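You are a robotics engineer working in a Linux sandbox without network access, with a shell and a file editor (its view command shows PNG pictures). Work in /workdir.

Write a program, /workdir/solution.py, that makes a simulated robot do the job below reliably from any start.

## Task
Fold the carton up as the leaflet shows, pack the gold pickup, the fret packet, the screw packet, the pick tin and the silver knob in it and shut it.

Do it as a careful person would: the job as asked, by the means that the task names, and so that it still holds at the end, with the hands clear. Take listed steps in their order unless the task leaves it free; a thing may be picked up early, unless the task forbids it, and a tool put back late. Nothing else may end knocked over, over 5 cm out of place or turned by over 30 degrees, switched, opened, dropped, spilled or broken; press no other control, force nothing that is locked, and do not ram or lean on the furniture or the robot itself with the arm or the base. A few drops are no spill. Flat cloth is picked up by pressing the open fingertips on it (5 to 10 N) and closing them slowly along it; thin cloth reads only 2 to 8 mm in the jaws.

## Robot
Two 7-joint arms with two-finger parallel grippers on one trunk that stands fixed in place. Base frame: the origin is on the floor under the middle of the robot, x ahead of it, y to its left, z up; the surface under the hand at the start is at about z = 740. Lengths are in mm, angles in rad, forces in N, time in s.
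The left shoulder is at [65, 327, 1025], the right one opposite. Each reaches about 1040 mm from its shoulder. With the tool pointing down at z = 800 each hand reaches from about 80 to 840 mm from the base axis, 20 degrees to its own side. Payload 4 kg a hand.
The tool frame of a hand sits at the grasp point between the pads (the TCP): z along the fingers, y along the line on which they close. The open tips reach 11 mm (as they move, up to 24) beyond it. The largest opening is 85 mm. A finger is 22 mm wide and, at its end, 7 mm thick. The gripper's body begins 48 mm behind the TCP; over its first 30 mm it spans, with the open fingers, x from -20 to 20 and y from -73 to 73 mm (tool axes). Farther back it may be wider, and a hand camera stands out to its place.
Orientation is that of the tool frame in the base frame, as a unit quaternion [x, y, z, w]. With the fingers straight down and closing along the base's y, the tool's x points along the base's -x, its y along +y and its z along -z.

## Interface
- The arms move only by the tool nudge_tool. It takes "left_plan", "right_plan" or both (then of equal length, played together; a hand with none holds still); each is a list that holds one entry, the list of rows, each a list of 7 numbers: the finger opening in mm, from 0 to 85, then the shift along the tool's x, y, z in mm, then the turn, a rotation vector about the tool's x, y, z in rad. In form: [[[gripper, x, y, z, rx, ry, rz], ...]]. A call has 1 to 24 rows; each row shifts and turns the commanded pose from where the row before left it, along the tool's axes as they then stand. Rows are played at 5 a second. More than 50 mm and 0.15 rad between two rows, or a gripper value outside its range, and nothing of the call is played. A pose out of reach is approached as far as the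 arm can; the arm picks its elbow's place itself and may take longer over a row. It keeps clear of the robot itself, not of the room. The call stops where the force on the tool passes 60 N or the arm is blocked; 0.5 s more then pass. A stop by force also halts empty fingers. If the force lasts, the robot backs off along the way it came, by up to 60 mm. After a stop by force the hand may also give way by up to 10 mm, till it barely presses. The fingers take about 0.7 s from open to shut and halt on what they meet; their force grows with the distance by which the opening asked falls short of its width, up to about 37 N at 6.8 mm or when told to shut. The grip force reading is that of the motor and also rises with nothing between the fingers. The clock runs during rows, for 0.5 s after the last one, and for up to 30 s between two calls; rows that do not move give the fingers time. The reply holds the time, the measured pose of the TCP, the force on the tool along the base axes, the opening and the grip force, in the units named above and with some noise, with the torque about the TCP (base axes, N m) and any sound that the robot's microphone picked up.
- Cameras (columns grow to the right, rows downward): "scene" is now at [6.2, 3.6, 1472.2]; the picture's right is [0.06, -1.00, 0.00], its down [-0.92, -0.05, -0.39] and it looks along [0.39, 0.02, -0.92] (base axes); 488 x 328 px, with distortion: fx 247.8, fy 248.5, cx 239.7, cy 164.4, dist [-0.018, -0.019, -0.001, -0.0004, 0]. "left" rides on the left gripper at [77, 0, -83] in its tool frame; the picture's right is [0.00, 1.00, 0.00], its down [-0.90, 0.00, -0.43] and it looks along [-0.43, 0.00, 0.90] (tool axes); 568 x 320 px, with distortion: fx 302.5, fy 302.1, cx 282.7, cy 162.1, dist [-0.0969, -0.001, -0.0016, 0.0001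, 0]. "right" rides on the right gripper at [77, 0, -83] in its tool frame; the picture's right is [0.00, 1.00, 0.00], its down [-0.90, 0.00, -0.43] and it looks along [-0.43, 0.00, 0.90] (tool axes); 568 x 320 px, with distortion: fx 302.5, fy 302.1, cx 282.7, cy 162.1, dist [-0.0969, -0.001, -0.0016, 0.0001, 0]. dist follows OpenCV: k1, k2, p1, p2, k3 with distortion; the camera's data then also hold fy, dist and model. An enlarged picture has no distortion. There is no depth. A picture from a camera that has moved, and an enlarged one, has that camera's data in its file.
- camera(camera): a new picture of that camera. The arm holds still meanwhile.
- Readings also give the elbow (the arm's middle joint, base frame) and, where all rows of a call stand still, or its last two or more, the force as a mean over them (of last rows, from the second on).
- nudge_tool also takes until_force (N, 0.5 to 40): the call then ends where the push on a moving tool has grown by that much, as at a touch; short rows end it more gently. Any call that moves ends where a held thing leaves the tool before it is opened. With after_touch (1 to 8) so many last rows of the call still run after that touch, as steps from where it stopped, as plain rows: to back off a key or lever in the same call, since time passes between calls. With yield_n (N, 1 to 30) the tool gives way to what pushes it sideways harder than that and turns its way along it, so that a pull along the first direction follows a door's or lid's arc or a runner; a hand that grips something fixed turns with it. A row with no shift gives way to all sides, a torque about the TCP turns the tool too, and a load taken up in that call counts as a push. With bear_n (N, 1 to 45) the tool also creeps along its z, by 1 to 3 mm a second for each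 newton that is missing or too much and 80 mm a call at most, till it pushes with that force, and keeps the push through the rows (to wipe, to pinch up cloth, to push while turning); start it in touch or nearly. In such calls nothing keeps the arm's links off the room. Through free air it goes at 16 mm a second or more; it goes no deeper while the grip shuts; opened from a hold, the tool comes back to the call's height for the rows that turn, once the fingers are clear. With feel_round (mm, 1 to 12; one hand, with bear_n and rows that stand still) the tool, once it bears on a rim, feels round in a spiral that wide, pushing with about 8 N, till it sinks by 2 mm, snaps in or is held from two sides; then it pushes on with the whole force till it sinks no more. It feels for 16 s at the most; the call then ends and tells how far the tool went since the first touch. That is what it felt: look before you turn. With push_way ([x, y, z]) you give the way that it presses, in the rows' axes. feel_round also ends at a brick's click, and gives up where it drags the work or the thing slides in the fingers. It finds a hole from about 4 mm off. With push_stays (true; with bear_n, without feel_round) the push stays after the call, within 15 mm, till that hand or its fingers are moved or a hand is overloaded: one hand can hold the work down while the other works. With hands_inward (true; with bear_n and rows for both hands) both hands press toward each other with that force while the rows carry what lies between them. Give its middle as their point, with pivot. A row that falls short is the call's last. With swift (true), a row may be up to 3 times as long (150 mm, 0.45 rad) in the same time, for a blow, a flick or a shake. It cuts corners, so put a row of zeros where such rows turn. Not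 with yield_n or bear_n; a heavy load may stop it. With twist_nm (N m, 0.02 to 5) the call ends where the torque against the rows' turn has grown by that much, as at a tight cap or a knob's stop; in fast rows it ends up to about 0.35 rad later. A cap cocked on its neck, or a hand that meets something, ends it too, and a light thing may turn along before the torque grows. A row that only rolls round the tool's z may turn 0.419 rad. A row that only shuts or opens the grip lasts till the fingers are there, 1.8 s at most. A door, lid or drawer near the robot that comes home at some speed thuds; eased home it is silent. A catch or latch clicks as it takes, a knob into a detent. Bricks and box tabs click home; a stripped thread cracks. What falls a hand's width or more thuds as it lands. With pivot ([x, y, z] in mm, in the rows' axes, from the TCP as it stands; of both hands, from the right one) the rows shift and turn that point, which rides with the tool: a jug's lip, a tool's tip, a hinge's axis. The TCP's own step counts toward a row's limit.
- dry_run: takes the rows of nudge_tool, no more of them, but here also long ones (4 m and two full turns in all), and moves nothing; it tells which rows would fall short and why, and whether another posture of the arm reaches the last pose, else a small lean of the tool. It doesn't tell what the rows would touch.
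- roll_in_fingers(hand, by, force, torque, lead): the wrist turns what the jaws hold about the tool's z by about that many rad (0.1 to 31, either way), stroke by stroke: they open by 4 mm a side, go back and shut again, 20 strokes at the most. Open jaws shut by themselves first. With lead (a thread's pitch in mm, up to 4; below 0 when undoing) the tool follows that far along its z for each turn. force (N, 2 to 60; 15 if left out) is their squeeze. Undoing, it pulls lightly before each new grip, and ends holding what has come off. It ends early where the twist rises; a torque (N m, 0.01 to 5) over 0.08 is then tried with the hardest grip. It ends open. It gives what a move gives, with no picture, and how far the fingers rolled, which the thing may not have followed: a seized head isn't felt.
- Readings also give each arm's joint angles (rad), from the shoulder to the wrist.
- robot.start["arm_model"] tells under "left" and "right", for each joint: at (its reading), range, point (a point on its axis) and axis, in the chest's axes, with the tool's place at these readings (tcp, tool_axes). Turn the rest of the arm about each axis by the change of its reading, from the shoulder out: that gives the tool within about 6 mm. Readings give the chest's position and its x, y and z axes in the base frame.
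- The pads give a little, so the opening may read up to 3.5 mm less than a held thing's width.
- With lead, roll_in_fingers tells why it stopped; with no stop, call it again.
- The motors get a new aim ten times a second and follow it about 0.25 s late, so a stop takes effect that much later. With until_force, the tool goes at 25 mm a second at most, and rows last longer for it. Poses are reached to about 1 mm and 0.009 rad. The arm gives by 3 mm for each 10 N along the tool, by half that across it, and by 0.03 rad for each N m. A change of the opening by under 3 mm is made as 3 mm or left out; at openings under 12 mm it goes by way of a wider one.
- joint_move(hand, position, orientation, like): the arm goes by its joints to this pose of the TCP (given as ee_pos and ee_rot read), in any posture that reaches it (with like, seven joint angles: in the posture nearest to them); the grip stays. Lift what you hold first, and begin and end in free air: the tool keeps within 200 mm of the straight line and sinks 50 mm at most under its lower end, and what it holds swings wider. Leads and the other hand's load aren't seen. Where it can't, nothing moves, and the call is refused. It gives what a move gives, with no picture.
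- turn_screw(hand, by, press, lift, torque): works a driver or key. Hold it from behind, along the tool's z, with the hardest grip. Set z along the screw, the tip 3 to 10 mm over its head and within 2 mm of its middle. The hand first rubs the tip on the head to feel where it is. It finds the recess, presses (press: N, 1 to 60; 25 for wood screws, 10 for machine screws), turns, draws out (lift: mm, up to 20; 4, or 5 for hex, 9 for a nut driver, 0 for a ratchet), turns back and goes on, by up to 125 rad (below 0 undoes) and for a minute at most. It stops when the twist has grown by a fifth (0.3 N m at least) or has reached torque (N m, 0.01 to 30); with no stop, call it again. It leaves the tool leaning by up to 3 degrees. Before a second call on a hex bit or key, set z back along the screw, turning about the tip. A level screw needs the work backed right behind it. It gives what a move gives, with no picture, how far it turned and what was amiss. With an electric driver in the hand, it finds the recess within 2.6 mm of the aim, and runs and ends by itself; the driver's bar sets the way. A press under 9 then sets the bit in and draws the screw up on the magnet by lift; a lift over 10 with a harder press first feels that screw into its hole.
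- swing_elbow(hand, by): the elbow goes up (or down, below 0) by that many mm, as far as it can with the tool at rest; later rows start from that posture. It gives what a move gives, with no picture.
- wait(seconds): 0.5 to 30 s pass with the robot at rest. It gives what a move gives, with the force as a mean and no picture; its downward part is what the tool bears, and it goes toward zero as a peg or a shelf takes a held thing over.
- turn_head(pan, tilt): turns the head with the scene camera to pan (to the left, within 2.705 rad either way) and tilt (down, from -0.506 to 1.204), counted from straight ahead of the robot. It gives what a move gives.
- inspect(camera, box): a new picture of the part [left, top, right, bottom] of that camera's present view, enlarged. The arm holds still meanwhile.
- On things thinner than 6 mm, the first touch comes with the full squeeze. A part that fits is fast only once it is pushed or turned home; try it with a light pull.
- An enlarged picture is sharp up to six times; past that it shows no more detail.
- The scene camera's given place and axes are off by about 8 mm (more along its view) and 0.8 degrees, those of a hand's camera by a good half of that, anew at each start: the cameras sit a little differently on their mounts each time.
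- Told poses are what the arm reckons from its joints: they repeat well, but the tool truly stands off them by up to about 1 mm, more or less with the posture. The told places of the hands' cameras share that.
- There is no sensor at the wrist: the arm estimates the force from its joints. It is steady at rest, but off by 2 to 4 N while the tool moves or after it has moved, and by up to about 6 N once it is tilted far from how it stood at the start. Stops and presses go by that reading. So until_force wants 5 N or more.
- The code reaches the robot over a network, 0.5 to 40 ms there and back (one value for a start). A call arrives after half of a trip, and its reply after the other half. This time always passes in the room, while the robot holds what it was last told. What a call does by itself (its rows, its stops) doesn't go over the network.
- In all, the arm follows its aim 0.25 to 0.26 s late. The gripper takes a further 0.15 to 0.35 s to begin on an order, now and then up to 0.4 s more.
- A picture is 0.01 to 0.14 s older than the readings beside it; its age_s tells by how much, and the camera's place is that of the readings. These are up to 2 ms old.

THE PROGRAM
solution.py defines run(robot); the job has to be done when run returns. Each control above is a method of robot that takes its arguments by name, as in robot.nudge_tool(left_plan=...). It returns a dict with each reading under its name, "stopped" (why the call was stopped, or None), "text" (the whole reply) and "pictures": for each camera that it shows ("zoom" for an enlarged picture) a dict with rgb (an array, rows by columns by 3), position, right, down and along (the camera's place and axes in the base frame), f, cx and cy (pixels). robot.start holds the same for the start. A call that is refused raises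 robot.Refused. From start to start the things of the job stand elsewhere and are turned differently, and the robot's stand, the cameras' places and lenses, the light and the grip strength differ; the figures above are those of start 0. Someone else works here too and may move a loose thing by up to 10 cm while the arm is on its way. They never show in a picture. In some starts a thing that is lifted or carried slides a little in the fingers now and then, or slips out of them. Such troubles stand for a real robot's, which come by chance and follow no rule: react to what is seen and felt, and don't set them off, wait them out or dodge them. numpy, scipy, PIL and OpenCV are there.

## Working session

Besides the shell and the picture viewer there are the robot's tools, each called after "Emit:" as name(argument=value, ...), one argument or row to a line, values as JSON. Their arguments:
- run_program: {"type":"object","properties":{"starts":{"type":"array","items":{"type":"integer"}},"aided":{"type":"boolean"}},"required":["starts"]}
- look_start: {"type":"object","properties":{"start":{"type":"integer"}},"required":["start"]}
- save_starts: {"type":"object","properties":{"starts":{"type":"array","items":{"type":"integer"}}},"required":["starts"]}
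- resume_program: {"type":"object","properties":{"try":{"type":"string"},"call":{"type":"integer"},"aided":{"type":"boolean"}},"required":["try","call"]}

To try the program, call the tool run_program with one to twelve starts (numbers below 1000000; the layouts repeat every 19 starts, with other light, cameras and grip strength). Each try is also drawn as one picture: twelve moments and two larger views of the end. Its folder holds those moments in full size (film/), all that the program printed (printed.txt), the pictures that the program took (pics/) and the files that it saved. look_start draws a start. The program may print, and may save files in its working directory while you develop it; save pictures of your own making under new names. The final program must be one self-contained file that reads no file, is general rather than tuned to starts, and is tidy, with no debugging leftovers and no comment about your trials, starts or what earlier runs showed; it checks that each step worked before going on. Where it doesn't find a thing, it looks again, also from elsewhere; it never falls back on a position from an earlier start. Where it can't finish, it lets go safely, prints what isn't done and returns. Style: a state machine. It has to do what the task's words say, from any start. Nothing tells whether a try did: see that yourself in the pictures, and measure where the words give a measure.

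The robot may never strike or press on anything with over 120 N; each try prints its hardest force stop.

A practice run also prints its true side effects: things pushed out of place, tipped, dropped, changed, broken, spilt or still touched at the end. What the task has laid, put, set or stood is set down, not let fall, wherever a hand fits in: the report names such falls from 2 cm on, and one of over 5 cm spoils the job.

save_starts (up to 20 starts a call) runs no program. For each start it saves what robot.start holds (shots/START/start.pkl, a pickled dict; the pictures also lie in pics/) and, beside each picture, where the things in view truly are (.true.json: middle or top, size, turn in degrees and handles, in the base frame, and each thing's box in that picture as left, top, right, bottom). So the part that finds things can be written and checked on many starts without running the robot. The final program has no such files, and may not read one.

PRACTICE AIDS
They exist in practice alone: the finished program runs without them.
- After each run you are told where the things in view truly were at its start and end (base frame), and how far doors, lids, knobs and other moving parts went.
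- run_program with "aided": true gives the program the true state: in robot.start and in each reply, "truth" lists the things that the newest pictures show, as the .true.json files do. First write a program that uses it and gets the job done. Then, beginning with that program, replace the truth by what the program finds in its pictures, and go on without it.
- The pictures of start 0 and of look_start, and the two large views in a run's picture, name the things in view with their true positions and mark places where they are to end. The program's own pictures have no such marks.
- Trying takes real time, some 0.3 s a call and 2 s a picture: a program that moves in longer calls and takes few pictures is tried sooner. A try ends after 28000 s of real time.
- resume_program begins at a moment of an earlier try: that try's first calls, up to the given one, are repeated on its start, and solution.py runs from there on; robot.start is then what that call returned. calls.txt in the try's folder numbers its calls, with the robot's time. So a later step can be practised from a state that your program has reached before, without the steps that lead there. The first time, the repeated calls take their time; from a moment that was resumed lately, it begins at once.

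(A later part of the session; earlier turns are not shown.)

Emit:
run_program(
  starts=[200,201,202,203,204,205,206,207,208,209,210,211],
)

```text
start 200: the program ran to its end; ended at 739 s after 337 calls; force stops 0; side effects: none; picture: runs/067_start200/film.png
truly, at the start (base frame, mm): carton middle [468.0, 109.0, 741.0], turned -75.0 degrees; gold pickup middle [630.0, -161.0, 751.0], turned -102.0 degrees; carton inside top [470.0, 109.0, 743.0], turned -75.0 degrees; fret packet middle [752.0, -92.0, 749.0], turned 15.0 degrees; screw packet middle [800.0, -213.0, 750.0], turned -80.0 degrees; pick tin middle [825.0, 114.0, 748.0], turned -79.0 degrees; silver knob middle [781.0, 58.0, 750.0], turned 146.0 degrees; carton left side middle [437.0, 230.0, 741.0], turned to 0.0 degrees (shut 90.0, open 0.0); carton front wall middle [379.0, 85.0, 741.0], turned to -0.0 degrees (shut 90.0, open 0.0); carton left front ear middle [345.0, 206.0, 741.0], turned to -0.0 degrees (shut 90.0, open 0.0); carton wall top middle [353.0, 78.0, 741.0], turned to -0.0 degrees (shut 90.0, open 0.0); carton left back ear middle [526.0, 253.0, 741.0], turned to 0.0 degrees (shut 90.0, open 0.0); carton back wall middle [558.0, 132.0, 741.0], turned to -0.0 degrees (shut 90.0, open 0.0); carton inner wall middle [327.0, 72.0, 741.0], turned to -0.0 degrees (shut 90.0, open 0.0); carton right front ear middle [408.0, -36.0, 741.0], turned to -0.0 degrees (shut 90.0, open 0.0); carton right side middle [500.0, -12.0, 741.0], turned to 0.0 degrees (shut 90.0, open 0.0)
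truly, at the end (base frame, mm): carton middle [399.0, 171.0, 741.0], turned -87.0 degrees; gold pickup middle [413.0, 230.0, 754.0], turned -87.0 degrees; carton inside top [400.0, 172.0, 743.0], turned -87.0 degrees; fret packet middle [410.0, 176.0, 752.0], turned -177.0 degrees; screw packet middle [379.0, 115.0, 753.0], turned 3.0 degrees; pick tin middle [431.0, 117.0, 751.0], turned -60.0 degrees; silver knob middle [363.0, 222.0, 753.0], turned 166.0 degrees; carton left lid wing middle [397.0, 267.0, 771.0], turned to 94.0 degrees (shut 90.0, open 0.0); carton left side middle [393.0, 273.0, 765.0], turned to 89.1 degrees (shut 90.0, open 0.0); carton right side middle [404.0, 70.0, 765.0], turned to 89.1 degrees (shut 90.0, open 0.0); carton right lid wing middle [407.0, 77.0, 771.0], turned to 97.7 degrees (shut 90.0, open 0.0); carton left back ear middle [459.0, 250.0, 765.0], turned to 93.8 degrees (shut 90.0, open 0.0); carton left front ear middle [329.0, 241.0, 765.0], turned to 89.6 degrees (shut 90.0, open 0.0); care case middle [407.0, 583.0, 756.0], turned -45.0 degrees; carton right front ear middle [337.0, 95.0, 765.0], turned to 89.6 degrees (shut 90.0, open 0.0); carton right back ear middle [467.0, 99.0, 765.0], turned to 93.5 degrees (shut 90.0, open 0.0)
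truly, parts that move: carton left side turns from 90 (shut) to 0 (open) degrees: 0 at the start, 0 to 145.9 on the way, 89.1 at the end; carton front wall turns from 90 (shut) to 0 (open) degrees: -0 at the start, -0.1 to 94.6 on the way, 89.4 at the end; carton left front ear turns from 90 (shut) to 0 (open) degrees: -0 at the start, -27.3 to 152.8 on the way, 89.6 at the end; carton wall top turns from 90 (shut) to 0 (open) degrees: -0 at the start, -0 to 87.6 on the way, 85.5 at the end; carton left back ear turns from 90 (shut) to 0 (open) degrees: 0 at the start, -27.2 to 163.4 on the way, 93.8 at the end; carton back wall turns from 90 (shut) to 0 (open) degrees: -0 at the start, -0.1 to 90.7 on the way, 89 at the end; carton inner wall turns from 90 (shut) to 0 (open) degrees: -0 at the start, -0 to 110.1 on the way, 93.6 at the end; carton right front ear turns from 90 (shut) to 0 (open) degrees: -0 at the start, -23.3 to 152.9 on the way, 89.6 at the end

start 201: the program ran to its end; ended at 674 s after 307 calls; force stops 0; side effects: none; picture: runs/067_start201/film.png
truly, at the start (base frame, mm): carton middle [431.0, 157.0, 741.0], turned -57.0 degrees; gold pickup middle [485.0, -199.0, 751.0], turned 147.0 degrees; carton inside top [433.0, 158.0, 743.0], turned -57.0 degrees; fret packet middle [347.0, -183.0, 749.0], turned -162.0 degrees; screw packet middle [368.0, -115.0, 750.0], turned -85.0 degrees; pick tin middle [469.0, -96.0, 748.0], turned 103.0 degrees; silver knob middle [494.0, -30.0, 750.0], turned -160.0 degrees; carton back wall middle [509.0, 208.0, 741.0], turned to -0.0 degrees (shut 90.0, open 0.0); carton right back ear middle [576.0, 102.0, 741.0], turned to 0.0 degrees (shut 90.0, open 0.0); carton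 right side middle [499.0, 52.0, 741.0], turned to 0.0 degrees (shut 90.0, open 0.0); carton right lid wing middle [647.0, 160.0, 741.0], turned to 0.0 degrees (shut 90.0, open 0.0); carton lid middle [583.0, 255.0, 741.0], turned to -0.0 degrees (shut 90.0, open 0.0); carton front wall middle [353.0, 107.0, 741.0], turned to -0.0 degrees (shut 90.0, open 0.0); carton right front ear middle [419.0, 1.0, 741.0], turned to -0.0 degrees (shut 90.0, open 0.0); carton left back ear middle [441.0, 312.0, 741.0], turned to 0.0 degrees (shut 90.0, open 0.0); carton left side middle [364.0, 263.0, 741.0], turned to 0.0 degrees (shut 90.0, open 0.0)
truly, at the end (base frame, mm): carton middle [381.0, 216.0, 741.0], turned -88.0 degrees; gold pickup middle [396.0, 273.0, 754.0], turned -88.0 degrees; carton inside top [382.0, 216.0, 743.0], turned -88.0 degrees; pick tin middle [410.0, 160.0, 751.0], turned 120.0 degrees; silver knob middle [344.0, 265.0, 753.0], turned -142.0 degrees; carton left lid wing middle [381.0, 311.0, 772.0], turned to 94.9 degrees (shut 90.0, open 0.0); carton left side middle [377.0, 318.0, 765.0], turned to 89.4 degrees (shut 90.0, open 0.0); carton left back ear middle [444.0, 293.0, 765.0], turned to 89.4 degrees (shut 90.0, open 0.0); carton right side middle [384.0, 114.0, 765.0], turned to 89.1 degrees (shut 90.0, open 0.0); carton right lid wing middle [388.0, 121.0, 772.0], turned to 95.2 degrees (shut 90.0, open 0.0); carton lid middle [388.0, 216.0, 789.0], turned to 92.1 degrees (shut 90.0, open 0.0); carton right front ear middle [317.0, 141.0, 765.0], turned to 89.6 degrees (shut 90.0, open 0.0); carton right back ear middle [449.0, 143.0, 765.0], turned to 89.4 degrees (shut 90.0, open 0.0); carton wall top middle [315.0, 214.0, 789.0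], turned to 89.1 degrees (shut 90.0, open 0.0); carton lid flap middle [323.0, 214.0, 771.0], turned to 87.4 degrees (shut 90.0, open 0.0); carton back wall middle [451.0, 218.0, 765.0], turned to 87.3 degrees (shut 90.0, open 0.0)
truly, parts that move: carton back wall turns from 90 (shut) to 0 (open) degrees: -0 at the start, -0.1 to 90.7 on the way, 87.3 at the end; carton right back ear turns from 90 (shut) to 0 (open) degrees: 0 at the start, -17.5 to 161.9 on the way, 89.4 at the end; carton right side turns from 90 (shut) to 0 (open) degrees: 0 at the start, 0 to 142.3 on the way, 89.1 at the end; carton right lid wing turns from 90 (shut) to 0 (open) degrees: 0 at the start, 0 to 159.6 on the way, 95.2 at the end; carton lid turns from 90 (shut) to 0 (open) degrees: -0 at the start, -1.3 to 92.1 on the way, 92.1 at the end; carton front wall turns from 90 (shut) to 0 (open) degrees: -0 at the start, -0.1 to 90.5 on the way, 89.4 at the end; carton right front ear turns from 90 (shut) to 0 (open) degrees: -0 at the start, -17.5 to 150.8 on the way, 89.6 at the end; carton left back ear turns from 90 (shut) to 0 (open) degrees: 0 at the start, -27.9 to 161.4 on the way, 89.4 at the end

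start 202: the program ran to its end; ended at 656 s after 289 calls; force stops 0; side effects: none; picture: runs/067_start202/film.png
truly, at the start (base frame, mm): carton middle [421.0, -4.0, 741.0], turned -108.0 degrees; gold pickup middle [458.0, -215.0, 751.0], turned 95.0 degrees; carton inside top [423.0, -4.0, 743.0], turned -108.0 degrees; fret packet middle [477.0, -323.0, 749.0], turned 134.0 degrees; screw packet middle [338.0, -339.0, 750.0], turned 138.0 degrees; pick tin middle [567.0, -275.0, 748.0], turned 76.0 degrees; silver knob middle [522.0, -189.0, 750.0], turned 17.0 degrees; carton front wall middle [333.0, 25.0, 741.0], turned to -0.0 degrees (shut 90.0, open 0.0); carton wall top middle [308.0, 34.0, 741.0], turned to -0.0 degrees (shut 90.0, open 0.0); carton inner wall middle [283.0, 42.0, 741.0], turned to -0.0 degrees (shut 90.0, open 0.0); carton right side middle [383.0, -123.0, 741.0], turned to 0.0 degrees (shut 90.0, open 0.0); carton right front ear middle [292.0, -93.0, 741.0], turned to -0.0 degrees (shut 90.0, open 0.0); thumbwheel post middle [490.0, -444.0, 760.0], turned -90.0 degrees; thumbwheel post middle [490.0, -488.0, 760.0], turned -90.0 degrees; carton back wall middle [510.0, -32.0, 741.0], turned to -0.0 degrees (shut 90.0, open 0.0); carton left side middle [460.0, 115.0, 741.0], turned to 0.0 degrees (shut 90.0, open 0.0)
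truly, at the end (base frame, mm): carton middle [397.0, 172.0, 741.0], turned -87.0 degrees; gold pickup middle [410.0, 231.0, 754.0], turned 93.0 degrees; carton inside top [399.0, 173.0, 743.0], turned -87.0 degrees; fret packet middle [408.0, 176.0, 752.0], turned -177.0 degrees; screw packet middle [376.0, 116.0, 753.0], turned -177.0 degrees; pick tin middle [428.0, 118.0, 751.0], turned 94.0 degrees; silver knob middle [362.0, 222.0, 753.0], turned 34.0 degrees; carton left lid wing middle [396.0, 268.0, 772.0], turned to 94.4 degrees (shut 90.0, open 0.0); carton left side middle [392.0, 274.0, 765.0], turned to 89.0 degrees (shut 90.0, open 0.0); carton right lid wing middle [405.0, 78.0, 772.0], turned to 95.7 degrees (shut 90.0, open 0.0); carton right side middle [402.0, 71.0, 765.0], turned to 88.9 degrees (shut 90.0, open 0.0); carton left back ear middle [459.0, 251.0, 765.0], turned to 90.9 degrees (shut 90.0, open 0.0); carton left front ear middle [328.0, 242.0, 766.0], turned to 89.6 degrees (shut 90.0, open 0.0); carton right front ear middle [335.0, 97.0, 766.0], turned to 89.6 degrees (shut 90.0, open 0.0); carton right back ear middle [465.0, 100.0, 765.0], turned to 92.0 degrees (shut 90.0, open 0.0); carton lid middle [404.0, 173.0, 790.0], turned to 91.2 degrees (shut 90.0, open 0.0)
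truly, parts that move: carton front wall turns from 90 (shut) to 0 (open) degrees: -0 at the start, -0.1 to 94.3 on the way, 89.4 at the end; carton wall top turns from 90 (shut) to 0 (open) degrees: -0 at the start, -0 to 84.9 on the way, 83 at the end; carton inner wall turns from 90 (shut) to 0 (open) degrees: -0 at the start, -0 to 114.6 on the way, 96.1 at the end; carton right side turns from 90 (shut) to 0 (open) degrees: 0 at the start, 0 to 145.2 on the way, 88.9 at the end; carton right front ear turns from 90 (shut) to 0 (open) degrees: -0 at the start, -25.3 to 152.8 on the way, 89.6 at the end; carton back wall turns from 90 (shut) to 0 (open) degrees: -0 at the start, -0.1 to 90.7 on the way, 90.5 at the end; carton left side turns from 90 (shut) to 0 (open) degrees: 0 at the start, 0 to 146.4 on the way, 89 at the end; carton left front ear turns from 90 (shut) to 0 (open) degrees: -0 at the start, -27.9 to 151.9 on the way, 89.6 at the end

start 203: the program ran to its end; ended at 764 s after 354 calls; force stops 0; side effects: none; picture: runs/067_start203/film.png
truly, at the start (base frame, mm): carton middle [514.0, 103.0, 741.0], turned -39.0 degrees; gold pickup middle [610.0, -132.0, 751.0], turned 9.0 degrees; carton inside top [515.0, 104.0, 743.0], turned -39.0 degrees; fret packet middle [696.0, -16.0, 749.0], turned -71.0 degrees; screw packet middle [847.0, -117.0, 750.0], turned -176.0 degrees; pick tin middle [799.0, 61.0, 748.0], turned 49.0 degrees; silver knob middle [810.0, -52.0, 750.0], turned 28.0 degrees; carton back wall middle [572.0, 175.0, 741.0], turned to -0.0 degrees (shut 90.0, open 0.0); carton left back ear middle [474.0, 253.0, 741.0], turned to 0.0 degrees (shut 90.0, open 0.0); carton left side middle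 [416.0, 181.0, 741.0], turned to 0.0 degrees (shut 90.0, open 0.0); carton lid middle [627.0, 244.0, 741.0], turned to -0.0 degrees (shut 90.0, open 0.0); carton left lid wing middle [539.0, 318.0, 741.0], turned to 0.0 degrees (shut 90.0, open 0.0); carton front wall middle [456.0, 30.0, 741.0], turned to -0.0 degrees (shut 90.0, open 0.0); carton left front ear middle [357.0, 107.0, 741.0], turned to -0.0 degrees (shut 90.0, open 0.0); carton right back ear middle [669.0, 97.0, 741.0], turned to 0.0 degrees (shut 90.0, open 0.0); carton right side middle [612.0, 25.0, 741.0], turned to 0.0 degrees (shut 90.0, open 0.0)
truly, at the end (base frame, mm): carton middle [398.0, 180.0, 741.0], turned -90.0 degrees; gold pickup middle [416.0, 238.0, 754.0], turned 90.0 degrees; carton inside top [400.0, 180.0, 743.0], turned -90.0 degrees; fret packet middle [410.0, 182.0, 752.0], turned 0.0 degrees; pick tin middle [427.0, 123.0, 751.0], turned 64.0 degrees; carton left lid wing middle [402.0, 275.0, 771.0], turned to 94.1 degrees (shut 90.0, open 0.0); carton left side middle [398.0, 282.0, 765.0], turned to 89.2 degrees (shut 90.0, open 0.0); carton right side middle [399.0, 78.0, 765.0], turned to 89.2 degrees (shut 90.0, open 0.0); carton right lid wing middle [403.0, 85.0, 771.0], turned to 97.4 degrees (shut 90.0, open 0.0); carton left back ear middle [464.0, 255.0, 765.0], turned to 89.7 degrees (shut 90.0, open 0.0); care case middle [407.0, 583.0, 756.0], turned -45.0 degrees; carton right back ear middle [465.0, 105.0, 765.0], turned to 89.5 degrees (shut 90.0, open 0.0); carton right front ear middle [333.0, 107.0, 765.0], turned to 89.6 degrees (shut 90.0, open 0.0); carton lid middle [405.0, 180.0, 789.0], turned to 92.5 degrees (shut 90.0, open 0.0); carton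 wall top middle [332.0, 179.0, 789.0], turned to 89.3 degrees (shut 90.0, open 0.0); carton lid flap middle [341.0, 179.0, 770.0], turned to 87.0 degrees (shut 90.0, open 0.0)
truly, parts that move: carton back wall turns from 90 (shut) to 0 (open) degrees: -0 at the start, -0.1 to 90.7 on the way, 87.3 at the end; carton left back ear turns from 90 (shut) to 0 (open) degrees: 0 at the start, -26 to 161.6 on the way, 89.7 at the end; carton left side turns from 90 (shut) to 0 (open) degrees: 0 at the start, -0.1 to 145.4 on the way, 89.2 at the end; carton lid turns from 90 (shut) to 0 (open) degrees: -0 at the start, -1.5 to 92.5 on the way, 92.5 at the end; carton left lid wing turns from 90 (shut) to 0 (open) degrees: 0 at the start, 0 to 164 on the way, 94.1 at the end; carton front wall turns from 90 (shut) to 0 (open) degrees: -0 at the start, -0.1 to 95.3 on the way, 89.4 at the end; carton left front ear turns from 90 (shut) to 0 (open) degrees: -0 at the start, -26.1 to 152.1 on the way, 89.6 at the end; carton right back ear turns from 90 (shut) to 0 (open) degrees: 0 at the start, -23.4 to 162.4 on the way, 89.5 at the end
pack: the gold pickup isn't in the jaws

start 204: the program ran to its end; ended at 706 s after 310 calls; force stops 0; side effects: none; picture: runs/067_start204/film.png
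truly, at the start (base frame, mm): carton middle [511.0, 166.0, 741.0], turned -82.0 degrees; gold pickup middle [638.0, -195.0, 751.0], turned -97.0 degrees; carton inside top [512.0, 166.0, 743.0], turned -82.0 degrees; fret packet middle [576.0, -68.0, 749.0], turned 77.0 degrees; screw packet middle [324.0, -63.0, 750.0], turned -50.0 degrees; pick tin middle [418.0, -88.0, 748.0], turned 30.0 degrees; silver knob middle [441.0, -158.0, 750.0], turned 164.0 degrees; carton back wall middle [602.0, 180.0, 741.0], turned to -0.0 degrees (shut 90.0, open 0.0); carton front wall middle [419.0, 153.0, 741.0], turned to -0.0 degrees (shut 90.0, open 0.0); carton right side middle [529.0, 42.0, 741.0], turned to 0.0 degrees (shut 90.0, open 0.0); carton wall top middle [392.0, 149.0, 741.0], turned to -0.0 degrees (shut 90.0, open 0.0); carton right back ear middle [620.0, 56.0, 741.0], turned to 0.0 degrees (shut 90.0, open 0.0); carton left side middle [493.0, 290.0, 741.0], turned to 0.0 degrees (shut 90.0, open 0.0); carton right front ear middle [435.0, 29.0, 741.0], turned to -0.0 degrees (shut 90.0, open 0.0); carton inner wall middle [366.0, 145.0, 741.0], turned to 0.0 degrees (shut 90.0, open 0.0); carton left back ear middle [584.0, 303.0, 741.0], turned to 0.0 degrees (shut 90.0, open 0.0)
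truly, at the end (base frame, mm): carton middle [397.0, 177.0, 741.0], turned -89.0 degrees; gold pickup middle [409.0, 235.0, 754.0], turned -88.0 degrees; carton inside top [399.0, 177.0, 743.0], turned -89.0 degrees; fret packet middle [406.0, 180.0, 752.0], turned -178.0 degrees; pick tin middle [425.0, 122.0, 751.0], turned 47.0 degrees; silver knob middle [361.0, 228.0, 753.0], turned 172.0 degrees; carton left lid wing middle [398.0, 273.0, 771.0], turned to 94.5 degrees (shut 90.0, open 0.0); carton left side middle [394.0, 279.0, 765.0], turned to 89.1 degrees (shut 90.0, open 0.0); carton right lid wing middle [403.0, 82.0, 771.0], turned to 96.1 degrees (shut 90.0, open 0.0); carton right side middle [400.0, 75.0, 765.0], turned to 89.1 degrees (shut 90.0, open 0.0); carton left back ear middle [461.0, 254.0, 765.0], turned to 89.4 degrees (shut 90.0, open 0.0); carton left front ear middle [329.0, 248.0, 765.0], turned to 89.6 degrees (shut 90.0, open 0.0); carton right front ear middle [333.0, 103.0, 765.0], turned to 89.6 degrees (shut 90.0, open 0.0); carton right back ear middle [465.0, 103.0, 765.0], turned to 89.4 degrees (shut 90.0, open 0.0); carton lid middle [404.0, 177.0, 789.0], turned to 92.3 degrees (shut 90.0, open 0.0); carton wall top middle [331.0, 175.0, 789.0], turned to 87.2 degrees (shut 90.0, open 0.0)
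truly, parts that move: carton back wall turns from 90 (shut) to 0 (open) degrees: -0 at the start, -0.1 to 90.7 on the way, 87.4 at the end; carton front wall turns from 90 (shut) to 0 (open) degrees: -0 at the start, -0.1 to 94.7 on the way, 89.4 at the end; carton right side turns from 90 (shut) to 0 (open) degrees: 0 at the start, 0 to 143 on the way, 89.1 at the end; carton wall top turns from 90 (shut) to 0 (open) degrees: -0 at the start, -0 to 89 on the way, 87.2 at the end; carton right back ear turns from 90 (shut) to 0 (open) degrees: 0 at the start, -19.5 to 163.6 on the way, 89.4 at the end; carton left side turns from 90 (shut) to 0 (open) degrees: 0 at the start, 0 to 145.7 on the way, 89.1 at the end; carton right front ear turns from 90 (shut) to 0 (open) degrees: -0 at the start, -19.5 to 152.2 on the way, 89.6 at the end; carton inner wall turns from 90 (shut) to 0 (open) degrees: 0 at the start, 0 to 109.3 on the way, 91.9 at the end
pack: the silver knob isn't in the jaws

start 205: the program ran to its end; ended at 653 s after 291 calls; force stops 0; side effects: none; picture: runs/067_start205/film.png
truly, at the start (base frame, mm): carton middle [513.0, 245.0, 742.0], turned -61.0 degrees; gold pickup middle [465.0, -81.0, 751.0], turned 35.0 degrees; carton inside top [514.0, 246.0, 743.0], turned -61.0 degrees; fret packet middle [347.0, -82.0, 749.0], turned -91.0 degrees; screw packet middle [339.0, 6.0, 750.0], turned -176.0 degrees; pick tin middle [406.0, -3.0, 748.0], turned 93.0 degrees; silver knob middle [459.0, -200.0, 750.0], turned -52.0 degrees; carton front wall middle [432.0, 200.0, 742.0], turned to -0.0 degrees (shut 90.0, open 0.0); carton left side middle [451.0, 354.0, 742.0], turned to -0.0 degrees (shut 90.0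, open 0.0); carton wall top middle [408.0, 187.0, 742.0], turned to 0.0 degrees (shut 90.0, open 0.0); carton left front ear middle [369.0, 308.0, 742.0], turned to -0.0 degrees (shut 90.0, open 0.0); carton back wall middle [593.0, 291.0, 741.0], turned to 0.0 degrees (shut 90.0, open 0.0); carton inner wall middle [385.0, 174.0, 741.0], turned to 0.0 degrees (shut 90.0, open 0.0); carton left back ear middle [532.0, 399.0, 741.0], turned to 0.0 degrees (shut 90.0, open 0.0); carton right side middle [574.0, 136.0, 742.0], turned to 0.0 degrees (shut 90.0, open 0.0); carton right front ear middle [491.0, 90.0, 742.0], turned to -0.0 degrees (shut 90.0, open 0.0)
truly, at the end (base frame, mm): carton middle [390.0, 176.0, 741.0], turned -89.0 degrees; gold pickup middle [404.0, 231.0, 754.0], turned 91.0 degrees; carton inside top [392.0, 176.0, 743.0], turned -89.0 degrees; fret packet middle [399.0, 177.0, 752.0], turned 1.0 degrees; screw packet middle [367.0, 118.0, 753.0], turned -180.0 degrees; pick tin middle [418.0, 118.0, 751.0], turned 108.0 degrees; carton left lid wing middle [393.0, 271.0, 771.0], turned to 94.4 degrees (shut 90.0, open 0.0); carton left side middle [389.0, 277.0, 765.0], turned to 89.0 degrees (shut 90.0, open 0.0); carton right lid wing middle [395.0, 79.0, 771.0], turned to 92.6 degrees (shut 90.0, open 0.0); carton right side middle [391.0, 74.0, 765.0], turned to 89.0 degrees (shut 90.0, open 0.0); carton left back ear middle [454.0, 252.0, 765.0], turned to 91.6 degrees (shut 90.0, open 0.0); carton left front ear middle [323.0, 247.0, 766.0], turned to 89.6 degrees (shut 90.0, open 0.0); carton right back ear middle [456.0, 101.0, 765.0], turned to 91.6 degrees (shut 90.0, open 0.0); carton right front ear middle [325.0, 102.0,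 766.0], turned to 89.6 degrees (shut 90.0, open 0.0); carton lid middle [397.0, 176.0, 789.0], turned to 91.9 degrees (shut 90.0, open 0.0); carton wall top middle [324.0, 175.0, 789.0], turned to 82.1 degrees (shut 90.0, open 0.0)
truly, parts that move: carton front wall turns from 90 (shut) to 0 (open) degrees: -0 at the start, -0.1 to 95.1 on the way, 89.4 at the end; carton left side turns from 90 (shut) to 0 (open) degrees: -0 at the start, -0 to 144.6 on the way, 89 at the end; carton wall top turns from 90 (shut) to 0 (open) degrees: 0 at the start, 0 to 84.4 on the way, 82.1 at the end; carton left front ear turns from 90 (shut) to 0 (open) degrees: -0 at the start, -23.8 to 144.9 on the way, 89.6 at the end; carton back wall turns from 90 (shut) to 0 (open) degrees: 0 at the start, -0.1 to 90.7 on the way, 88.2 at the end; carton inner wall turns from 90 (shut) to 0 (open) degrees: 0 at the start, 0 to 115.1 on the way, 97 at the end; carton left back ear turns from 90 (shut) to 0 (open) degrees: 0 at the start, -23.8 to 159.7 on the way, 91.6 at the end; carton right side turns from 90 (shut) to 0 (open) degrees: 0 at the start, 0 to 141.6 on the way, 89 at the end

start 206: the program ran to its end; ended at 800 s after 365 calls; force stops 0; side effects: none; picture: runs/067_start206/film.png
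truly, at the start (base frame, mm): carton middle [528.0, 75.0, 741.0], turned -178.0 degrees; gold pickup middle [260.0, 3.0, 751.0], turned -32.0 degrees; carton inside top [528.0, 73.0, 743.0], turned -178.0 degrees; fret packet middle [293.0, -329.0, 749.0], turned 144.0 degrees; screw packet middle [322.0, -158.0, 750.0], turned 55.0 degrees; pick tin middle [484.0, -284.0, 748.0], turned 23.0 degrees; silver knob middle [409.0, -280.0, 750.0], turned -110.0 degrees; carton front wall middle [525.0, 168.0, 741.0], turned to -0.0 degrees (shut 90.0, open 0.0); carton wall top middle [524.0, 194.0, 741.0], turned to -0.0 degrees (shut 90.0, open 0.0); thumbwheel post middle [440.0, -444.0, 760.0], turned -90.0 degrees; carton inner wall middle [524.0, 221.0, 741.0], turned to 0.0 degrees (shut 90.0, open 0.0); thumbwheel post middle [440.0, -488.0, 760.0], turned -90.0 degrees; carton left front ear middle [650.0, 173.0, 741.0], turned to -0.0 degrees (shut 90.0, open 0.0); carton right front ear middle [400.0, 166.0, 741.0], turned to -0.0 degrees (shut 90.0, open 0.0); carton left side middle [653.0, 78.0, 741.0], turned to 0.0 degrees (shut 90.0, open 0.0); carton right side middle [402.0, 71.0, 741.0], turned to 0.0 degrees (shut 90.0, open 0.0)
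truly, at the end (base frame, mm): carton middle [401.0, 178.0, 741.0], turned -90.0 degrees; carton inside top [403.0, 178.0, 743.0], turned -90.0 degrees; carton left lid wing middle [405.0, 274.0, 771.0], turned to 94.1 degrees (shut 90.0, open 0.0); carton left side middle [401.0, 280.0, 765.0], turned to 89.6 degrees (shut 90.0, open 0.0); carton right side middle [402.0, 77.0, 765.0], turned to 89.2 degrees (shut 90.0, open 0.0); carton right lid wing middle [405.0, 84.0, 771.0], turned to 97.2 degrees (shut 90.0, open 0.0); carton left back ear middle [465.0, 254.0, 765.0], turned to 94.1 degrees (shut 90.0, open 0.0); carton left front ear middle [335.0, 251.0, 765.0], turned to 89.6 degrees (shut 90.0, open 0.0); carton right back ear middle [465.0, 103.0, 765.0], turned to 94.0 degrees (shut 90.0, open 0.0); carton right front ear middle [336.0, 106.0, 765.0], turned to 89.6 degrees (shut 90.0, open 0.0); carton lid middle [408.0, 178.0, 788.0], turned to 92.3 degrees (shut 90.0, open 0.0); carton wall top middle [335.0, 178.0, 789.0], turned to 89.5 degrees (shut 90.0, open 0.0); carton lid flap middle [343.0, 178.0, 769.0], turned to 87.4 degrees (shut 90.0, open 0.0); carton inner wall middle [339.0, 178.0, 765.0], turned to 89.6 degrees (shut 90.0, open 0.0); carton back wall middle [471.0, 178.0, 765.0], turned to 87.9 degrees (shut 90.0, open 0.0); carton front wall middle [332.0, 178.0, 765.0], turned to 89.4 degrees (shut 90.0, open 0.0)
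truly, parts that move: carton front wall turns from 90 (shut) to 0 (open) degrees: -0 at the start, -0.1 to 90.5 on the way, 89.4 at the end; carton wall top turns from 90 (shut) to 0 (open) degrees: -0 at the start, -0 to 97.6 on the way, 89.5 at the end; carton inner wall turns from 90 (shut) to 0 (open) degrees: 0 at the start, 0 to 104.2 on the way, 89.6 at the end; carton left front ear turns from 90 (shut) to 0 (open) degrees: -0 at the start, -26.8 to 143.2 on the way, 89.6 at the end; carton right front ear turns from 90 (shut) to 0 (open) degrees: -0 at the start, -21.4 to 151.6 on the way, 89.6 at the end; carton left side turns from 90 (shut) to 0 (open) degrees: 0 at the start, 0 to 145.7 on the way, 89.6 at the end; carton right side turns from 90 (shut) to 0 (open) degrees: 0 at the start, 0 to 143.7 on the way, 89.2 at the end; carton lid flap turns from 90 (shut) to 0 (open) degrees: 0 at the start, 0 to 110.1 on the way, 87.4 at the end
pack: the pick tin isn't in the jaws

start 207: the program ran to its end; ended at 716 s after 325 calls; force stops 0; side effects: none; picture: runs/067_start207/film.png
truly, at the start (base frame, mm): carton middle [479.0, 164.0, 741.0], turned -27.0 degrees; gold pickup middle [715.0, -9.0, 751.0], turned -31.0 degrees; carton inside top [480.0, 165.0, 743.0], turned -27.0 degrees; fret packet middle [775.0, -112.0, 749.0], turned -98.0 degrees; screw packet middle [648.0, -63.0, 750.0], turned -15.0 degrees; pick tin middle [708.0, -182.0, 748.0], turned -91.0 degrees; silver knob middle [681.0, 82.0, 750.0], turned -171.0 degrees; carton back wall middle [522.0, 246.0, 741.0], turned to -0.0 degrees (shut 90.0, open 0.0); carton left back ear middle [410.0, 303.0, 741.0], turned to 0.0 degrees (shut 90.0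, open 0.0); carton lid middle [562.0, 324.0, 741.0], turned to -0.0 degrees (shut 90.0, open 0.0); carton left lid wing middle [461.0, 379.0, 741.0], turned to 0.0 degrees (shut 90.0, open 0.0); carton left side middle [368.0, 221.0, 741.0], turned to 0.0 degrees (shut 90.0, open 0.0); carton lid flap middle [600.0, 397.0, 741.0], turned to 0.0 degrees (shut 90.0, open 0.0); carton right back ear middle [632.0, 188.0, 741.0], turned to 0.0 degrees (shut 90.0, open 0.0); carton front wall middle [436.0, 81.0, 741.0], turned to -0.0 degrees (shut 90.0, open 0.0); carton right lid wing middle [665.0, 274.0, 741.0], turned to 0.0 degrees (shut 90.0, open 0.0)
truly, at the end (base frame, mm): carton middle [408.0, 223.0, 741.0], turned -89.0 degrees; gold pickup middle [424.0, 281.0, 754.0], turned 91.0 degrees; carton inside top [410.0, 223.0, 743.0], turned -89.0 degrees; fret packet middle [420.0, 226.0, 752.0], turned 1.0 degrees; screw packet middle [386.0, 166.0, 753.0], turned 1.0 degrees; pick tin middle [437.0, 167.0, 751.0], turned -75.0 degrees; carton left lid wing middle [410.0, 319.0, 771.0], turned to 94.2 degrees (shut 90.0, open 0.0); carton left side middle [406.0, 325.0, 765.0], turned to 89.1 degrees (shut 90.0, open 0.0); carton left back ear middle [472.0, 300.0, 765.0], turned to 89.4 degrees (shut 90.0, open 0.0); carton left front ear middle [341.0, 294.0, 765.0], turned to 89.6 degrees (shut 90.0, open 0.0); carton right side middle [411.0, 121.0, 765.0], turned to 89.1 degrees (shut 90.0, open 0.0); carton right lid wing middle [415.0, 128.0, 772.0], turned to 96.8 degrees (shut 90.0, open 0.0); care case middle [407.0, 654.0, 756.0], turned -45.0 degrees; carton lid middle [415.0, 223.0, 789.0], turned to 92.2 degrees (shut 90.0, open 0.0); carton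 wall top middle [342.0, 221.0, 789.0], turned to 86.2 degrees (shut 90.0, open 0.0); carton right front ear middle [344.0, 149.0, 765.0], turned to 89.6 degrees (shut 90.0, open 0.0)
truly, parts that move: carton back wall turns from 90 (shut) to 0 (open) degrees: -0 at the start, -0.1 to 90.7 on the way, 87.4 at the end; carton left back ear turns from 90 (shut) to 0 (open) degrees: 0 at the start, -27.6 to 160.7 on the way, 89.4 at the end; carton lid turns from 90 (shut) to 0 (open) degrees: -0 at the start, -1.5 to 92.2 on the way, 92.2 at the end; carton left lid wing turns from 90 (shut) to 0 (open) degrees: 0 at the start, 0 to 161 on the way, 94.2 at the end; carton left side turns from 90 (shut) to 0 (open) degrees: 0 at the start, 0 to 146 on the way, 89.1 at the end; carton lid flap turns from 90 (shut) to 0 (open) degrees: 0 at the start, 0 to 106.4 on the way, 87.3 at the end; carton right back ear turns from 90 (shut) to 0 (open) degrees: 0 at the start, -20.4 to 163.4 on the way, 89.6 at the end; carton front wall turns from 90 (shut) to 0 (open) degrees: -0 at the start, -0.1 to 94.8 on the way, 89.4 at the end

start 208: the program ran to its end; ended at 741 s after 336 calls; force stops 0; side effects: none; picture: runs/067_start208/film.png
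truly, at the start (base frame, mm): carton middle [547.0, 183.0, 741.0], turned -25.0 degrees; gold pickup middle [644.0, -69.0, 751.0], turned 32.0 degrees; carton inside top [547.0, 185.0, 743.0], turned -25.0 degrees; fret packet middle [760.0, 56.0, 749.0], turned -83.0 degrees; screw packet middle [765.0, -172.0, 750.0], turned -66.0 degrees; pick tin middle [722.0, -22.0, 748.0], turned 94.0 degrees; silver knob middle [566.0, -53.0, 750.0], turned 161.0 degrees; carton left side middle [433.0, 236.0, 741.0], turned to 0.0 degrees (shut 90.0, open 0.0); carton left back ear middle [473.0, 320.0, 741.0], turned to 0.0 degrees (shut 90.0, open 0.0); carton back wall middle [586.0, 267.0, 741.0], turned to -0.0 degrees (shut 90.0, open 0.0); carton left front ear middle [393.0, 150.0, 741.0], turned to -0.0 degrees (shut 90.0, open 0.0); carton front wall middle [507.0, 99.0, 741.0], turned to -0.0 degrees (shut 90.0, open 0.0); carton wall top middle [496.0, 75.0, 741.0], turned to -0.0 degrees (shut 90.0, open 0.0); carton left lid wing middle [520.0, 398.0, 741.0], turned to 0.0 degrees (shut 90.0, open 0.0); carton lid middle [623.0, 346.0, 741.0], turned to -0.0 degrees (shut 90.0, open 0.0); carton inner wall middle [485.0, 51.0, 741.0], turned to -0.0 degrees (shut 90.0, open 0.0)
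truly, at the end (base frame, mm): carton middle [402.0, 220.0, 741.0], turned -86.0 degrees; gold pickup middle [417.0, 279.0, 754.0], turned 93.0 degrees; carton inside top [404.0, 220.0, 743.0], turned -86.0 degrees; fret packet middle [415.0, 225.0, 752.0], turned 4.0 degrees; screw packet middle [383.0, 164.0, 753.0], turned 4.0 degrees; pick tin middle [435.0, 168.0, 751.0], turned 114.0 degrees; silver knob middle [367.0, 270.0, 753.0], turned 179.0 degrees; carton left lid wing middle [399.0, 316.0, 771.0], turned to 93.7 degrees (shut 90.0, open 0.0); carton left side middle [395.0, 322.0, 765.0], turned to 89.0 degrees (shut 90.0, open 0.0); carton left back ear middle [460.0, 300.0, 765.0], turned to 94.0 degrees (shut 90.0, open 0.0); carton left front ear middle [331.0, 288.0, 766.0], turned to 89.6 degrees (shut 90.0, open 0.0); carton right side middle [409.0, 118.0, 765.0], turned to 89.0 degrees (shut 90.0, open 0.0); carton right lid wing middle [412.0, 125.0, 772.0], turned to 95.6 degrees (shut 90.0, open 0.0); care case middle [407.0, 654.0, 756.0], turned -45.0 degrees; carton lid middle [409.0, 220.0, 789.0], turned to 91.4 degrees (shut 90.0, open 0.0); carton right front ear middle [342.0, 143.0, 766.0], turned to 89.6 degrees (shut 90.0, open 0.0)
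truly, parts that move: carton left side turns from 90 (shut) to 0 (open) degrees: 0 at the start, 0 to 145.8 on the way, 89 at the end; carton left back ear turns from 90 (shut) to 0 (open) degrees: 0 at the start, -27.2 to 161 on the way, 94 at the end; carton back wall turns from 90 (shut) to 0 (open) degrees: -0 at the start, -0.1 to 90.7 on the way, 88.2 at the end; carton left front ear turns from 90 (shut) to 0 (open) degrees: -0 at the start, -27.2 to 152.7 on the way, 89.6 at the end; carton front wall turns from 90 (shut) to 0 (open) degrees: -0 at the start, -0.1 to 94.6 on the way, 89.4 at the end; carton wall top turns from 90 (shut) to 0 (open) degrees: -0 at the start, -0.1 to 85.8 on the way, 83.9 at the end; carton left lid wing turns from 90 (shut) to 0 (open) degrees: 0 at the start, 0 to 165 on the way, 93.7 at the end; carton lid turns from 90 (shut) to 0 (open) degrees: -0 at the start, -1.5 to 91.4 on the way, 91.4 at the end

start 209: the program ran to its end; ended at 758 s after 336 calls; force stops 0; side effects: none; picture: runs/067_start209/film.png
truly, at the start (base frame, mm): carton middle [385.0, 260.0, 741.0], turned -110.0 degrees; gold pickup middle [607.0, -21.0, 751.0], turned 160.0 degrees; carton inside top [387.0, 259.0, 743.0], turned -110.0 degrees; fret packet middle [343.0, -54.0, 749.0], turned -101.0 degrees; screw packet middle [458.0, -96.0, 750.0], turned 148.0 degrees; pick tin middle [441.0, 31.0, 748.0], turned -151.0 degrees; silver knob middle [373.0, 57.0, 750.0], turned -70.0 degrees; carton left back ear middle [515.0, 345.0, 741.0], turned to 0.0 degrees (shut 90.0, open 0.0); carton left side middle [428.0, 377.0, 741.0], turned to 0.0 degrees (shut 90.0, open 0.0); carton left lid wing middle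 [597.0, 304.0, 741.0], turned to 0.0 degrees (shut 90.0, open 0.0); carton left front ear middle [339.0, 410.0, 741.0], turned to -0.0 degrees (shut 90.0, open 0.0); carton back wall middle [472.0, 228.0, 741.0], turned to -0.0 degrees (shut 90.0, open 0.0); carton right lid wing middle [517.0, 89.0, 741.0], turned to 0.0 degrees (shut 90.0, open 0.0); carton right back ear middle [428.0, 111.0, 741.0], turned to 0.0 degrees (shut 90.0, open 0.0); amber volume knob middle [420.0, -225.0, 748.0], turned -90.0 degrees; thumbwheel post middle [490.0, -244.0, 760.0], turned -90.0 degrees
truly, at the end (base frame, mm): carton middle [394.0, 201.0, 741.0], turned -88.0 degrees; gold pickup middle [409.0, 260.0, 754.0], turned -89.0 degrees; carton inside top [396.0, 201.0, 743.0], turned -88.0 degrees; pick tin middle [422.0, 147.0, 751.0], turned -135.0 degrees; carton left lid wing middle [396.0, 297.0, 771.0], turned to 93.9 degrees (shut 90.0, open 0.0); carton left side middle [391.0, 303.0, 765.0], turned to 89.6 degrees (shut 90.0, open 0.0); carton left back ear middle [458.0, 278.0, 765.0], turned to 90.5 degrees (shut 90.0, open 0.0); carton right side middle [397.0, 99.0, 765.0], turned to 89.2 degrees (shut 90.0, open 0.0); carton right lid wing middle [401.0, 107.0, 771.0], turned to 98.5 degrees (shut 90.0, open 0.0); amber volume knob middle [420.0, -225.0, 748.0], turned -90.0 degrees; thumbwheel post middle [490.0, -244.0, 760.0], turned -90.0 degrees; carton right front ear middle [330.0, 127.0, 765.0], turned to 89.6 degrees (shut 90.0, open 0.0); carton right back ear middle [462.0, 128.0, 765.0], turned to 90.0 degrees (shut 90.0, open 0.0); carton lid middle [401.0, 201.0, 789.0], turned to 92.3 degrees (shut 90.0, open 0.0); carton wall top middle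 [328.0, 199.0, 789.0], turned to 89.3 degrees (shut 90.0, open 0.0); knurled switch nut middle [350.0, -270.0, 743.0], turned -90.0 degrees
truly, parts that move: carton left back ear turns from 90 (shut) to 0 (open) degrees: 0 at the start, -27.9 to 163.3 on the way, 90.5 at the end; carton left side turns from 90 (shut) to 0 (open) degrees: 0 at the start, 0 to 146.6 on the way, 89.6 at the end; carton left lid wing turns from 90 (shut) to 0 (open) degrees: 0 at the start, 0 to 164 on the way, 93.9 at the end; carton left front ear turns from 90 (shut) to 0 (open) degrees: -0 at the start, -27.9 to 149.1 on the way, 89.6 at the end; carton back wall turns from 90 (shut) to 0 (open) degrees: -0 at the start, -0.1 to 90.7 on the way, 87.5 at the end; carton right lid wing turns from 90 (shut) to 0 (open) degrees: 0 at the start, 0 to 164.5 on the way, 98.5 at the end; carton right back ear turns from 90 (shut) to 0 (open) degrees: 0 at the start, -18.8 to 162.2 on the way, 90 at the end; carton right side turns from 90 (shut) to 0 (open) degrees: 0 at the start, 0 to 142.8 on the way, 89.2 at the end

start 210: the program ran to its end; ended at 696 s after 314 calls; force stops 0; side effects: none; picture: runs/067_start210/film.png
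truly, at the start (base frame, mm): carton middle [463.0, 108.0, 741.0], turned -71.0 degrees; gold pickup middle [594.0, -141.0, 751.0], turned -159.0 degrees; carton inside top [465.0, 108.0, 743.0], turned -71.0 degrees; fret packet middle [710.0, -81.0, 749.0], turned -155.0 degrees; screw packet middle [805.0, -185.0, 750.0], turned -13.0 degrees; pick tin middle [838.0, 70.0, 748.0], turned 38.0 degrees; silver knob middle [731.0, -167.0, 750.0], turned 85.0 degrees; carton back wall middle [551.0, 138.0, 741.0], turned to -0.0 degrees (shut 90.0, open 0.0); carton left back ear middle [509.0, 256.0, 741.0], turned to 0.0 degrees (shut 90.0, open 0.0); carton lid middle [633.0, 167.0, 741.0], turned to -0.0 degrees (shut 90.0, open 0.0); carton left side middle [422.0, 226.0, 741.0], turned to 0.0 degrees (shut 90.0, open 0.0); carton right back ear middle [591.0, 20.0, 741.0], turned to 0.0 degrees (shut 90.0, open 0.0); carton left lid wing middle [598.0, 276.0, 741.0], turned to 0.0 degrees (shut 90.0, open 0.0); carton right side middle [505.0, -10.0, 741.0], turned to 0.0 degrees (shut 90.0, open 0.0); carton front wall middle [376.0, 77.0, 741.0], turned to -0.0 degrees (shut 90.0, open 0.0); carton right lid wing middle [674.0, 60.0, 741.0], turned to 0.0 degrees (shut 90.0, open 0.0)
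truly, at the end (base frame, mm): carton middle [395.0, 177.0, 741.0], turned -90.0 degrees; gold pickup middle [415.0, 236.0, 754.0], turned -90.0 degrees; carton inside top [397.0, 177.0, 743.0], turned -90.0 degrees; fret packet middle [409.0, 181.0, 752.0], turned 0.0 degrees; screw packet middle [372.0, 122.0, 753.0], turned 0.0 degrees; pick tin middle [424.0, 122.0, 751.0], turned 53.0 degrees; silver knob middle [362.0, 230.0, 753.0], turned 100.0 degrees; carton left lid wing middle [399.0, 273.0, 771.0], turned to 93.9 degrees (shut 90.0, open 0.0); carton left side middle [395.0, 279.0, 765.0], turned to 89.1 degrees (shut 90.0, open 0.0); carton right lid wing middle [400.0, 82.0, 771.0], turned to 95.2 degrees (shut 90.0, open 0.0); carton right side middle [396.0, 75.0, 765.0], turned to 89.1 degrees (shut 90.0, open 0.0); carton left back ear middle [461.0, 253.0, 765.0], turned to 89.7 degrees (shut 90.0, open 0.0); care case middle [407.0, 583.0, 756.0], turned -45.0 degrees; carton right back ear middle [462.0, 102.0, 765.0], turned to 89.4 degrees (shut 90.0, open 0.0); carton right front ear middle [330.0, 104.0, 765.0], turned to 89.6 degrees (shut 90.0, open 0.0); carton lid middle [402.0, 177.0, 789.0], turned to 92.1 degrees (shut 90.0, open 0.0)
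truly, parts that move: carton back wall turns from 90 (shut) to 0 (open) degrees: -0 at the start, -0.1 to 90.7 on the way, 87.7 at the end; carton left back ear turns from 90 (shut) to 0 (open) degrees: 0 at the start, -27 to 161.6 on the way, 89.7 at the end; carton lid turns from 90 (shut) to 0 (open) degrees: -0 at the start, -1.5 to 92.1 on the way, 92.1 at the end; carton left side turns from 90 (shut) to 0 (open) degrees: 0 at the start, 0 to 145.8 on the way, 89.1 at the end; carton right back ear turns from 90 (shut) to 0 (open) degrees: 0 at the start, -20.1 to 160.5 on the way, 89.4 at the end; carton left lid wing turns from 90 (shut) to 0 (open) degrees: 0 at the start, 0 to 162.6 on the way, 93.9 at the end; carton right side turns from 90 (shut) to 0 (open) degrees: 0 at the start, 0 to 143.3 on the way, 89.1 at the end; carton front wall turns from 90 (shut) to 0 (open) degrees: -0 at the start, -0.1 to 94.8 on the way, 89.4 at the end

start 211: the program ran to its end; ended at 770 s after 349 calls; force stops 0; side effects: none; picture: runs/067_start211/film.png
truly, at the start (base frame, mm): carton middle [455.0, 233.0, 741.0], turned -109.0 degrees; gold pickup middle [430.0, -17.0, 751.0], turned 126.0 degrees; carton inside top [457.0, 232.0, 743.0], turned -109.0 degrees; fret packet middle [524.0, -112.0, 749.0], turned 138.0 degrees; screw packet middle [408.0, -131.0, 750.0], turned -11.0 degrees; pick tin middle [524.0, -31.0, 748.0], turned -155.0 degrees; silver knob middle [319.0, -71.0, 750.0], turned 30.0 degrees; thumbwheel post middle [440.0, -294.0, 760.0], turned -90.0 degrees; thumbwheel post middle [440.0, -338.0, 760.0], turned -90.0 degrees; amber volume knob middle [370.0, -275.0, 748.0], turned -90.0 degrees;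 saddle bridge middle [510.0, -360.0, 746.0], turned 0.0 degrees; gold tailpiece middle [562.0, -360.0, 747.0], turned 0.0 degrees; knurled gold stud middle [440.0, -382.0, 756.0], turned -90.0 degrees; black tone knob middle [370.0, -331.0, 748.0], turned -90.0 degrees; carton back wall middle [543.0, 203.0, 741.0], turned to -0.0 degrees (shut 90.0, open 0.0); carton left side middle [496.0, 351.0, 741.0], turned to 0.0 degrees (shut 90.0, open 0.0)
truly, at the end (base frame, mm): carton middle [386.0, 174.0, 741.0], turned -88.0 degrees; gold pickup middle [400.0, 232.0, 754.0], turned -88.0 degrees; carton inside top [388.0, 174.0, 743.0], turned -88.0 degrees; fret packet middle [396.0, 176.0, 752.0], turned -179.0 degrees; screw packet middle [363.0, 117.0, 753.0], turned 2.0 degrees; pick tin middle [415.0, 119.0, 751.0], turned -139.0 degrees; carton left lid wing middle [387.0, 269.0, 771.0], turned to 94.2 degrees (shut 90.0, open 0.0); carton left side middle [383.0, 275.0, 765.0], turned to 89.2 degrees (shut 90.0, open 0.0); carton right side middle [390.0, 72.0, 765.0], turned to 89.2 degrees (shut 90.0, open 0.0); carton right lid wing middle [393.0, 79.0, 771.0], turned to 96.7 degrees (shut 90.0, open 0.0); carton left back ear middle [448.0, 251.0, 765.0], turned to 92.9 degrees (shut 90.0, open 0.0); carton left front ear middle [318.0, 244.0, 765.0], turned to 89.6 degrees (shut 90.0, open 0.0); carton right front ear middle [323.0, 99.0, 765.0], turned to 89.6 degrees (shut 90.0, open 0.0); carton right back ear middle [453.0, 100.0, 765.0], turned to 93.0 degrees (shut 90.0, open 0.0); amber volume knob middle [370.0, -275.0, 748.0], turned -90.0 degrees; carton lid middle [393.0, 174.0, 788.0], turned to 92.3 degrees (shut 90.0, open 0.0)
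truly, parts that move: carton back wall turns from 90 (shut) to 0 (open) degrees: -0 at the start, -0.1 to 90.7 on the way, 88.1 at the end; carton left side turns from 90 (shut) to 0 (open) degrees: 0 at the start, 0 to 145.9 on the way, 89.2 at the end; carton left front ear turns from 90 (shut) to 0 (open) degrees: -0 at the start, -27.4 to 144.4 on the way, 89.6 at the end; carton inner wall turns from 90 (shut) to 0 (open) degrees: -0 at the start, -0 to 97.3 on the way, 90 at the end; carton front wall turns from 90 (shut) to 0 (open) degrees: -0 at the start, -0.1 to 94.5 on the way, 89.4 at the end; carton wall top turns from 90 (shut) to 0 (open) degrees: -0 at the start, -0 to 97.2 on the way, 89.1 at the end; carton right side turns from 90 (shut) to 0 (open) degrees: 0 at the start, -0.1 to 143.9 on the way, 89.2 at the end; carton right front ear turns from 90 (shut) to 0 (open) degrees: -0 at the start, -21.9 to 151.4 on the way, 89.6 at the end
place_blank: the pick tin isn't in the jaws
```

```bash
cd /workdir; ls runs/067_start206 runs/067_start206/film; ls runs/067_start206/pics | tail -8; ls tmp | head -50; cat dev/mont.py; cat runs/067_start2*/printed.txt
```

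```text
runs/067_start206:
calls.txt
film
film.png
pics
printed.txt
solution.py

runs/067_start206/film:
00_0s.png
01_36s.png
02_69s.png
03_110s.png
04_142s.png
05_192s.png
06_246s.png
07_314s.png
08_389s.png
09_532s.png
10_661s.png
11_800s.png
388_right.json
388_right.png
390_right.json
390_right.png
392_zoom.json
392_zoom.png
409_zoom.json
409_zoom.png
a.png
all0.png
all1.png
b.png
cal.pkl
creases.pkl
items.pkl
log.txt
m.png
m2.png
o1
o2
rec.jsonl
resume.py
s0.png
states.pkl
x.py
import sys,glob
from PIL import Image, ImageDraw
def mont(fs,out,cols=3,scale=1.0):
    ims=[Image.open(f).convert('RGB') for f in fs]
    ims=[i.resize((int(i.width*scale),int(i.height*scale)),Image.LANCZOS) if scale!=1 else i for i in ims]
    w=max(i.width for i in ims); h=max(i.height for i in ims)
    W=Image.new('RGB',(w*min(cols,len(ims)),h*((len(ims)+cols-1)//cols)))
    for k,(im,f) in enumerate(zip(ims,fs)):
        ImageDraw.Draw(im).text((3,3),f.split('/')[-1][:-4],fill=(255,255,0))
        W.paste(im,(k%cols*w,k//cols*h))
    W.save(out)
if __name__=='__main__':
    run=sys.argv[1]
    d=sorted(glob.glob('/workdir/runs/*'))[-1] if run=='last' else sorted(glob.glob(f'/workdir/runs/{run}*'))[-1]
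    pats=sys.argv[2].split(',')
    fs=sorted(set(f for p in pats for f in glob.glob(f'{d}/pics/{p}.png')))
    cols=int(sys.argv[3]) if len(sys.argv)>3 else 3
    sc=float(sys.argv[4]) if len(sys.argv)>4 else 1
    if len(sys.argv)>5:
        a,b=sys.argv[5].split(':'); fs=fs[int(a) if a else None:int(b) if b else None]
    mont(fs,'/workdir/tmp/m.png',cols,sc); print(d,len(fs))
pack: the gold pickup isn't in the jaws
pack: the silver knob isn't in the jaws
pack: the pick tin isn't in the jaws
place_blank: the pick tin isn't in the jaws
```

```bash
cd /workdir; python - <<'E'
import glob,cv2,numpy as np
ims=[]
for d in sorted(glob.glob('runs/067_start*')):
    f=sorted(glob.glob(d+'/pics/*right.png'))[-1]
    im=cv2.imread(f); im=cv2.resize(im,(426,240)); cv2.putText(im,d[-3:],(5,20),0,0.7,(0,0,255),2); ims.append(im)
cv2.imwrite('tmp/m.png',np.vstack([np.hstack(ims[i:i+4]) for i in range(0,12,4)]))
E
```

```text
(no output)
```

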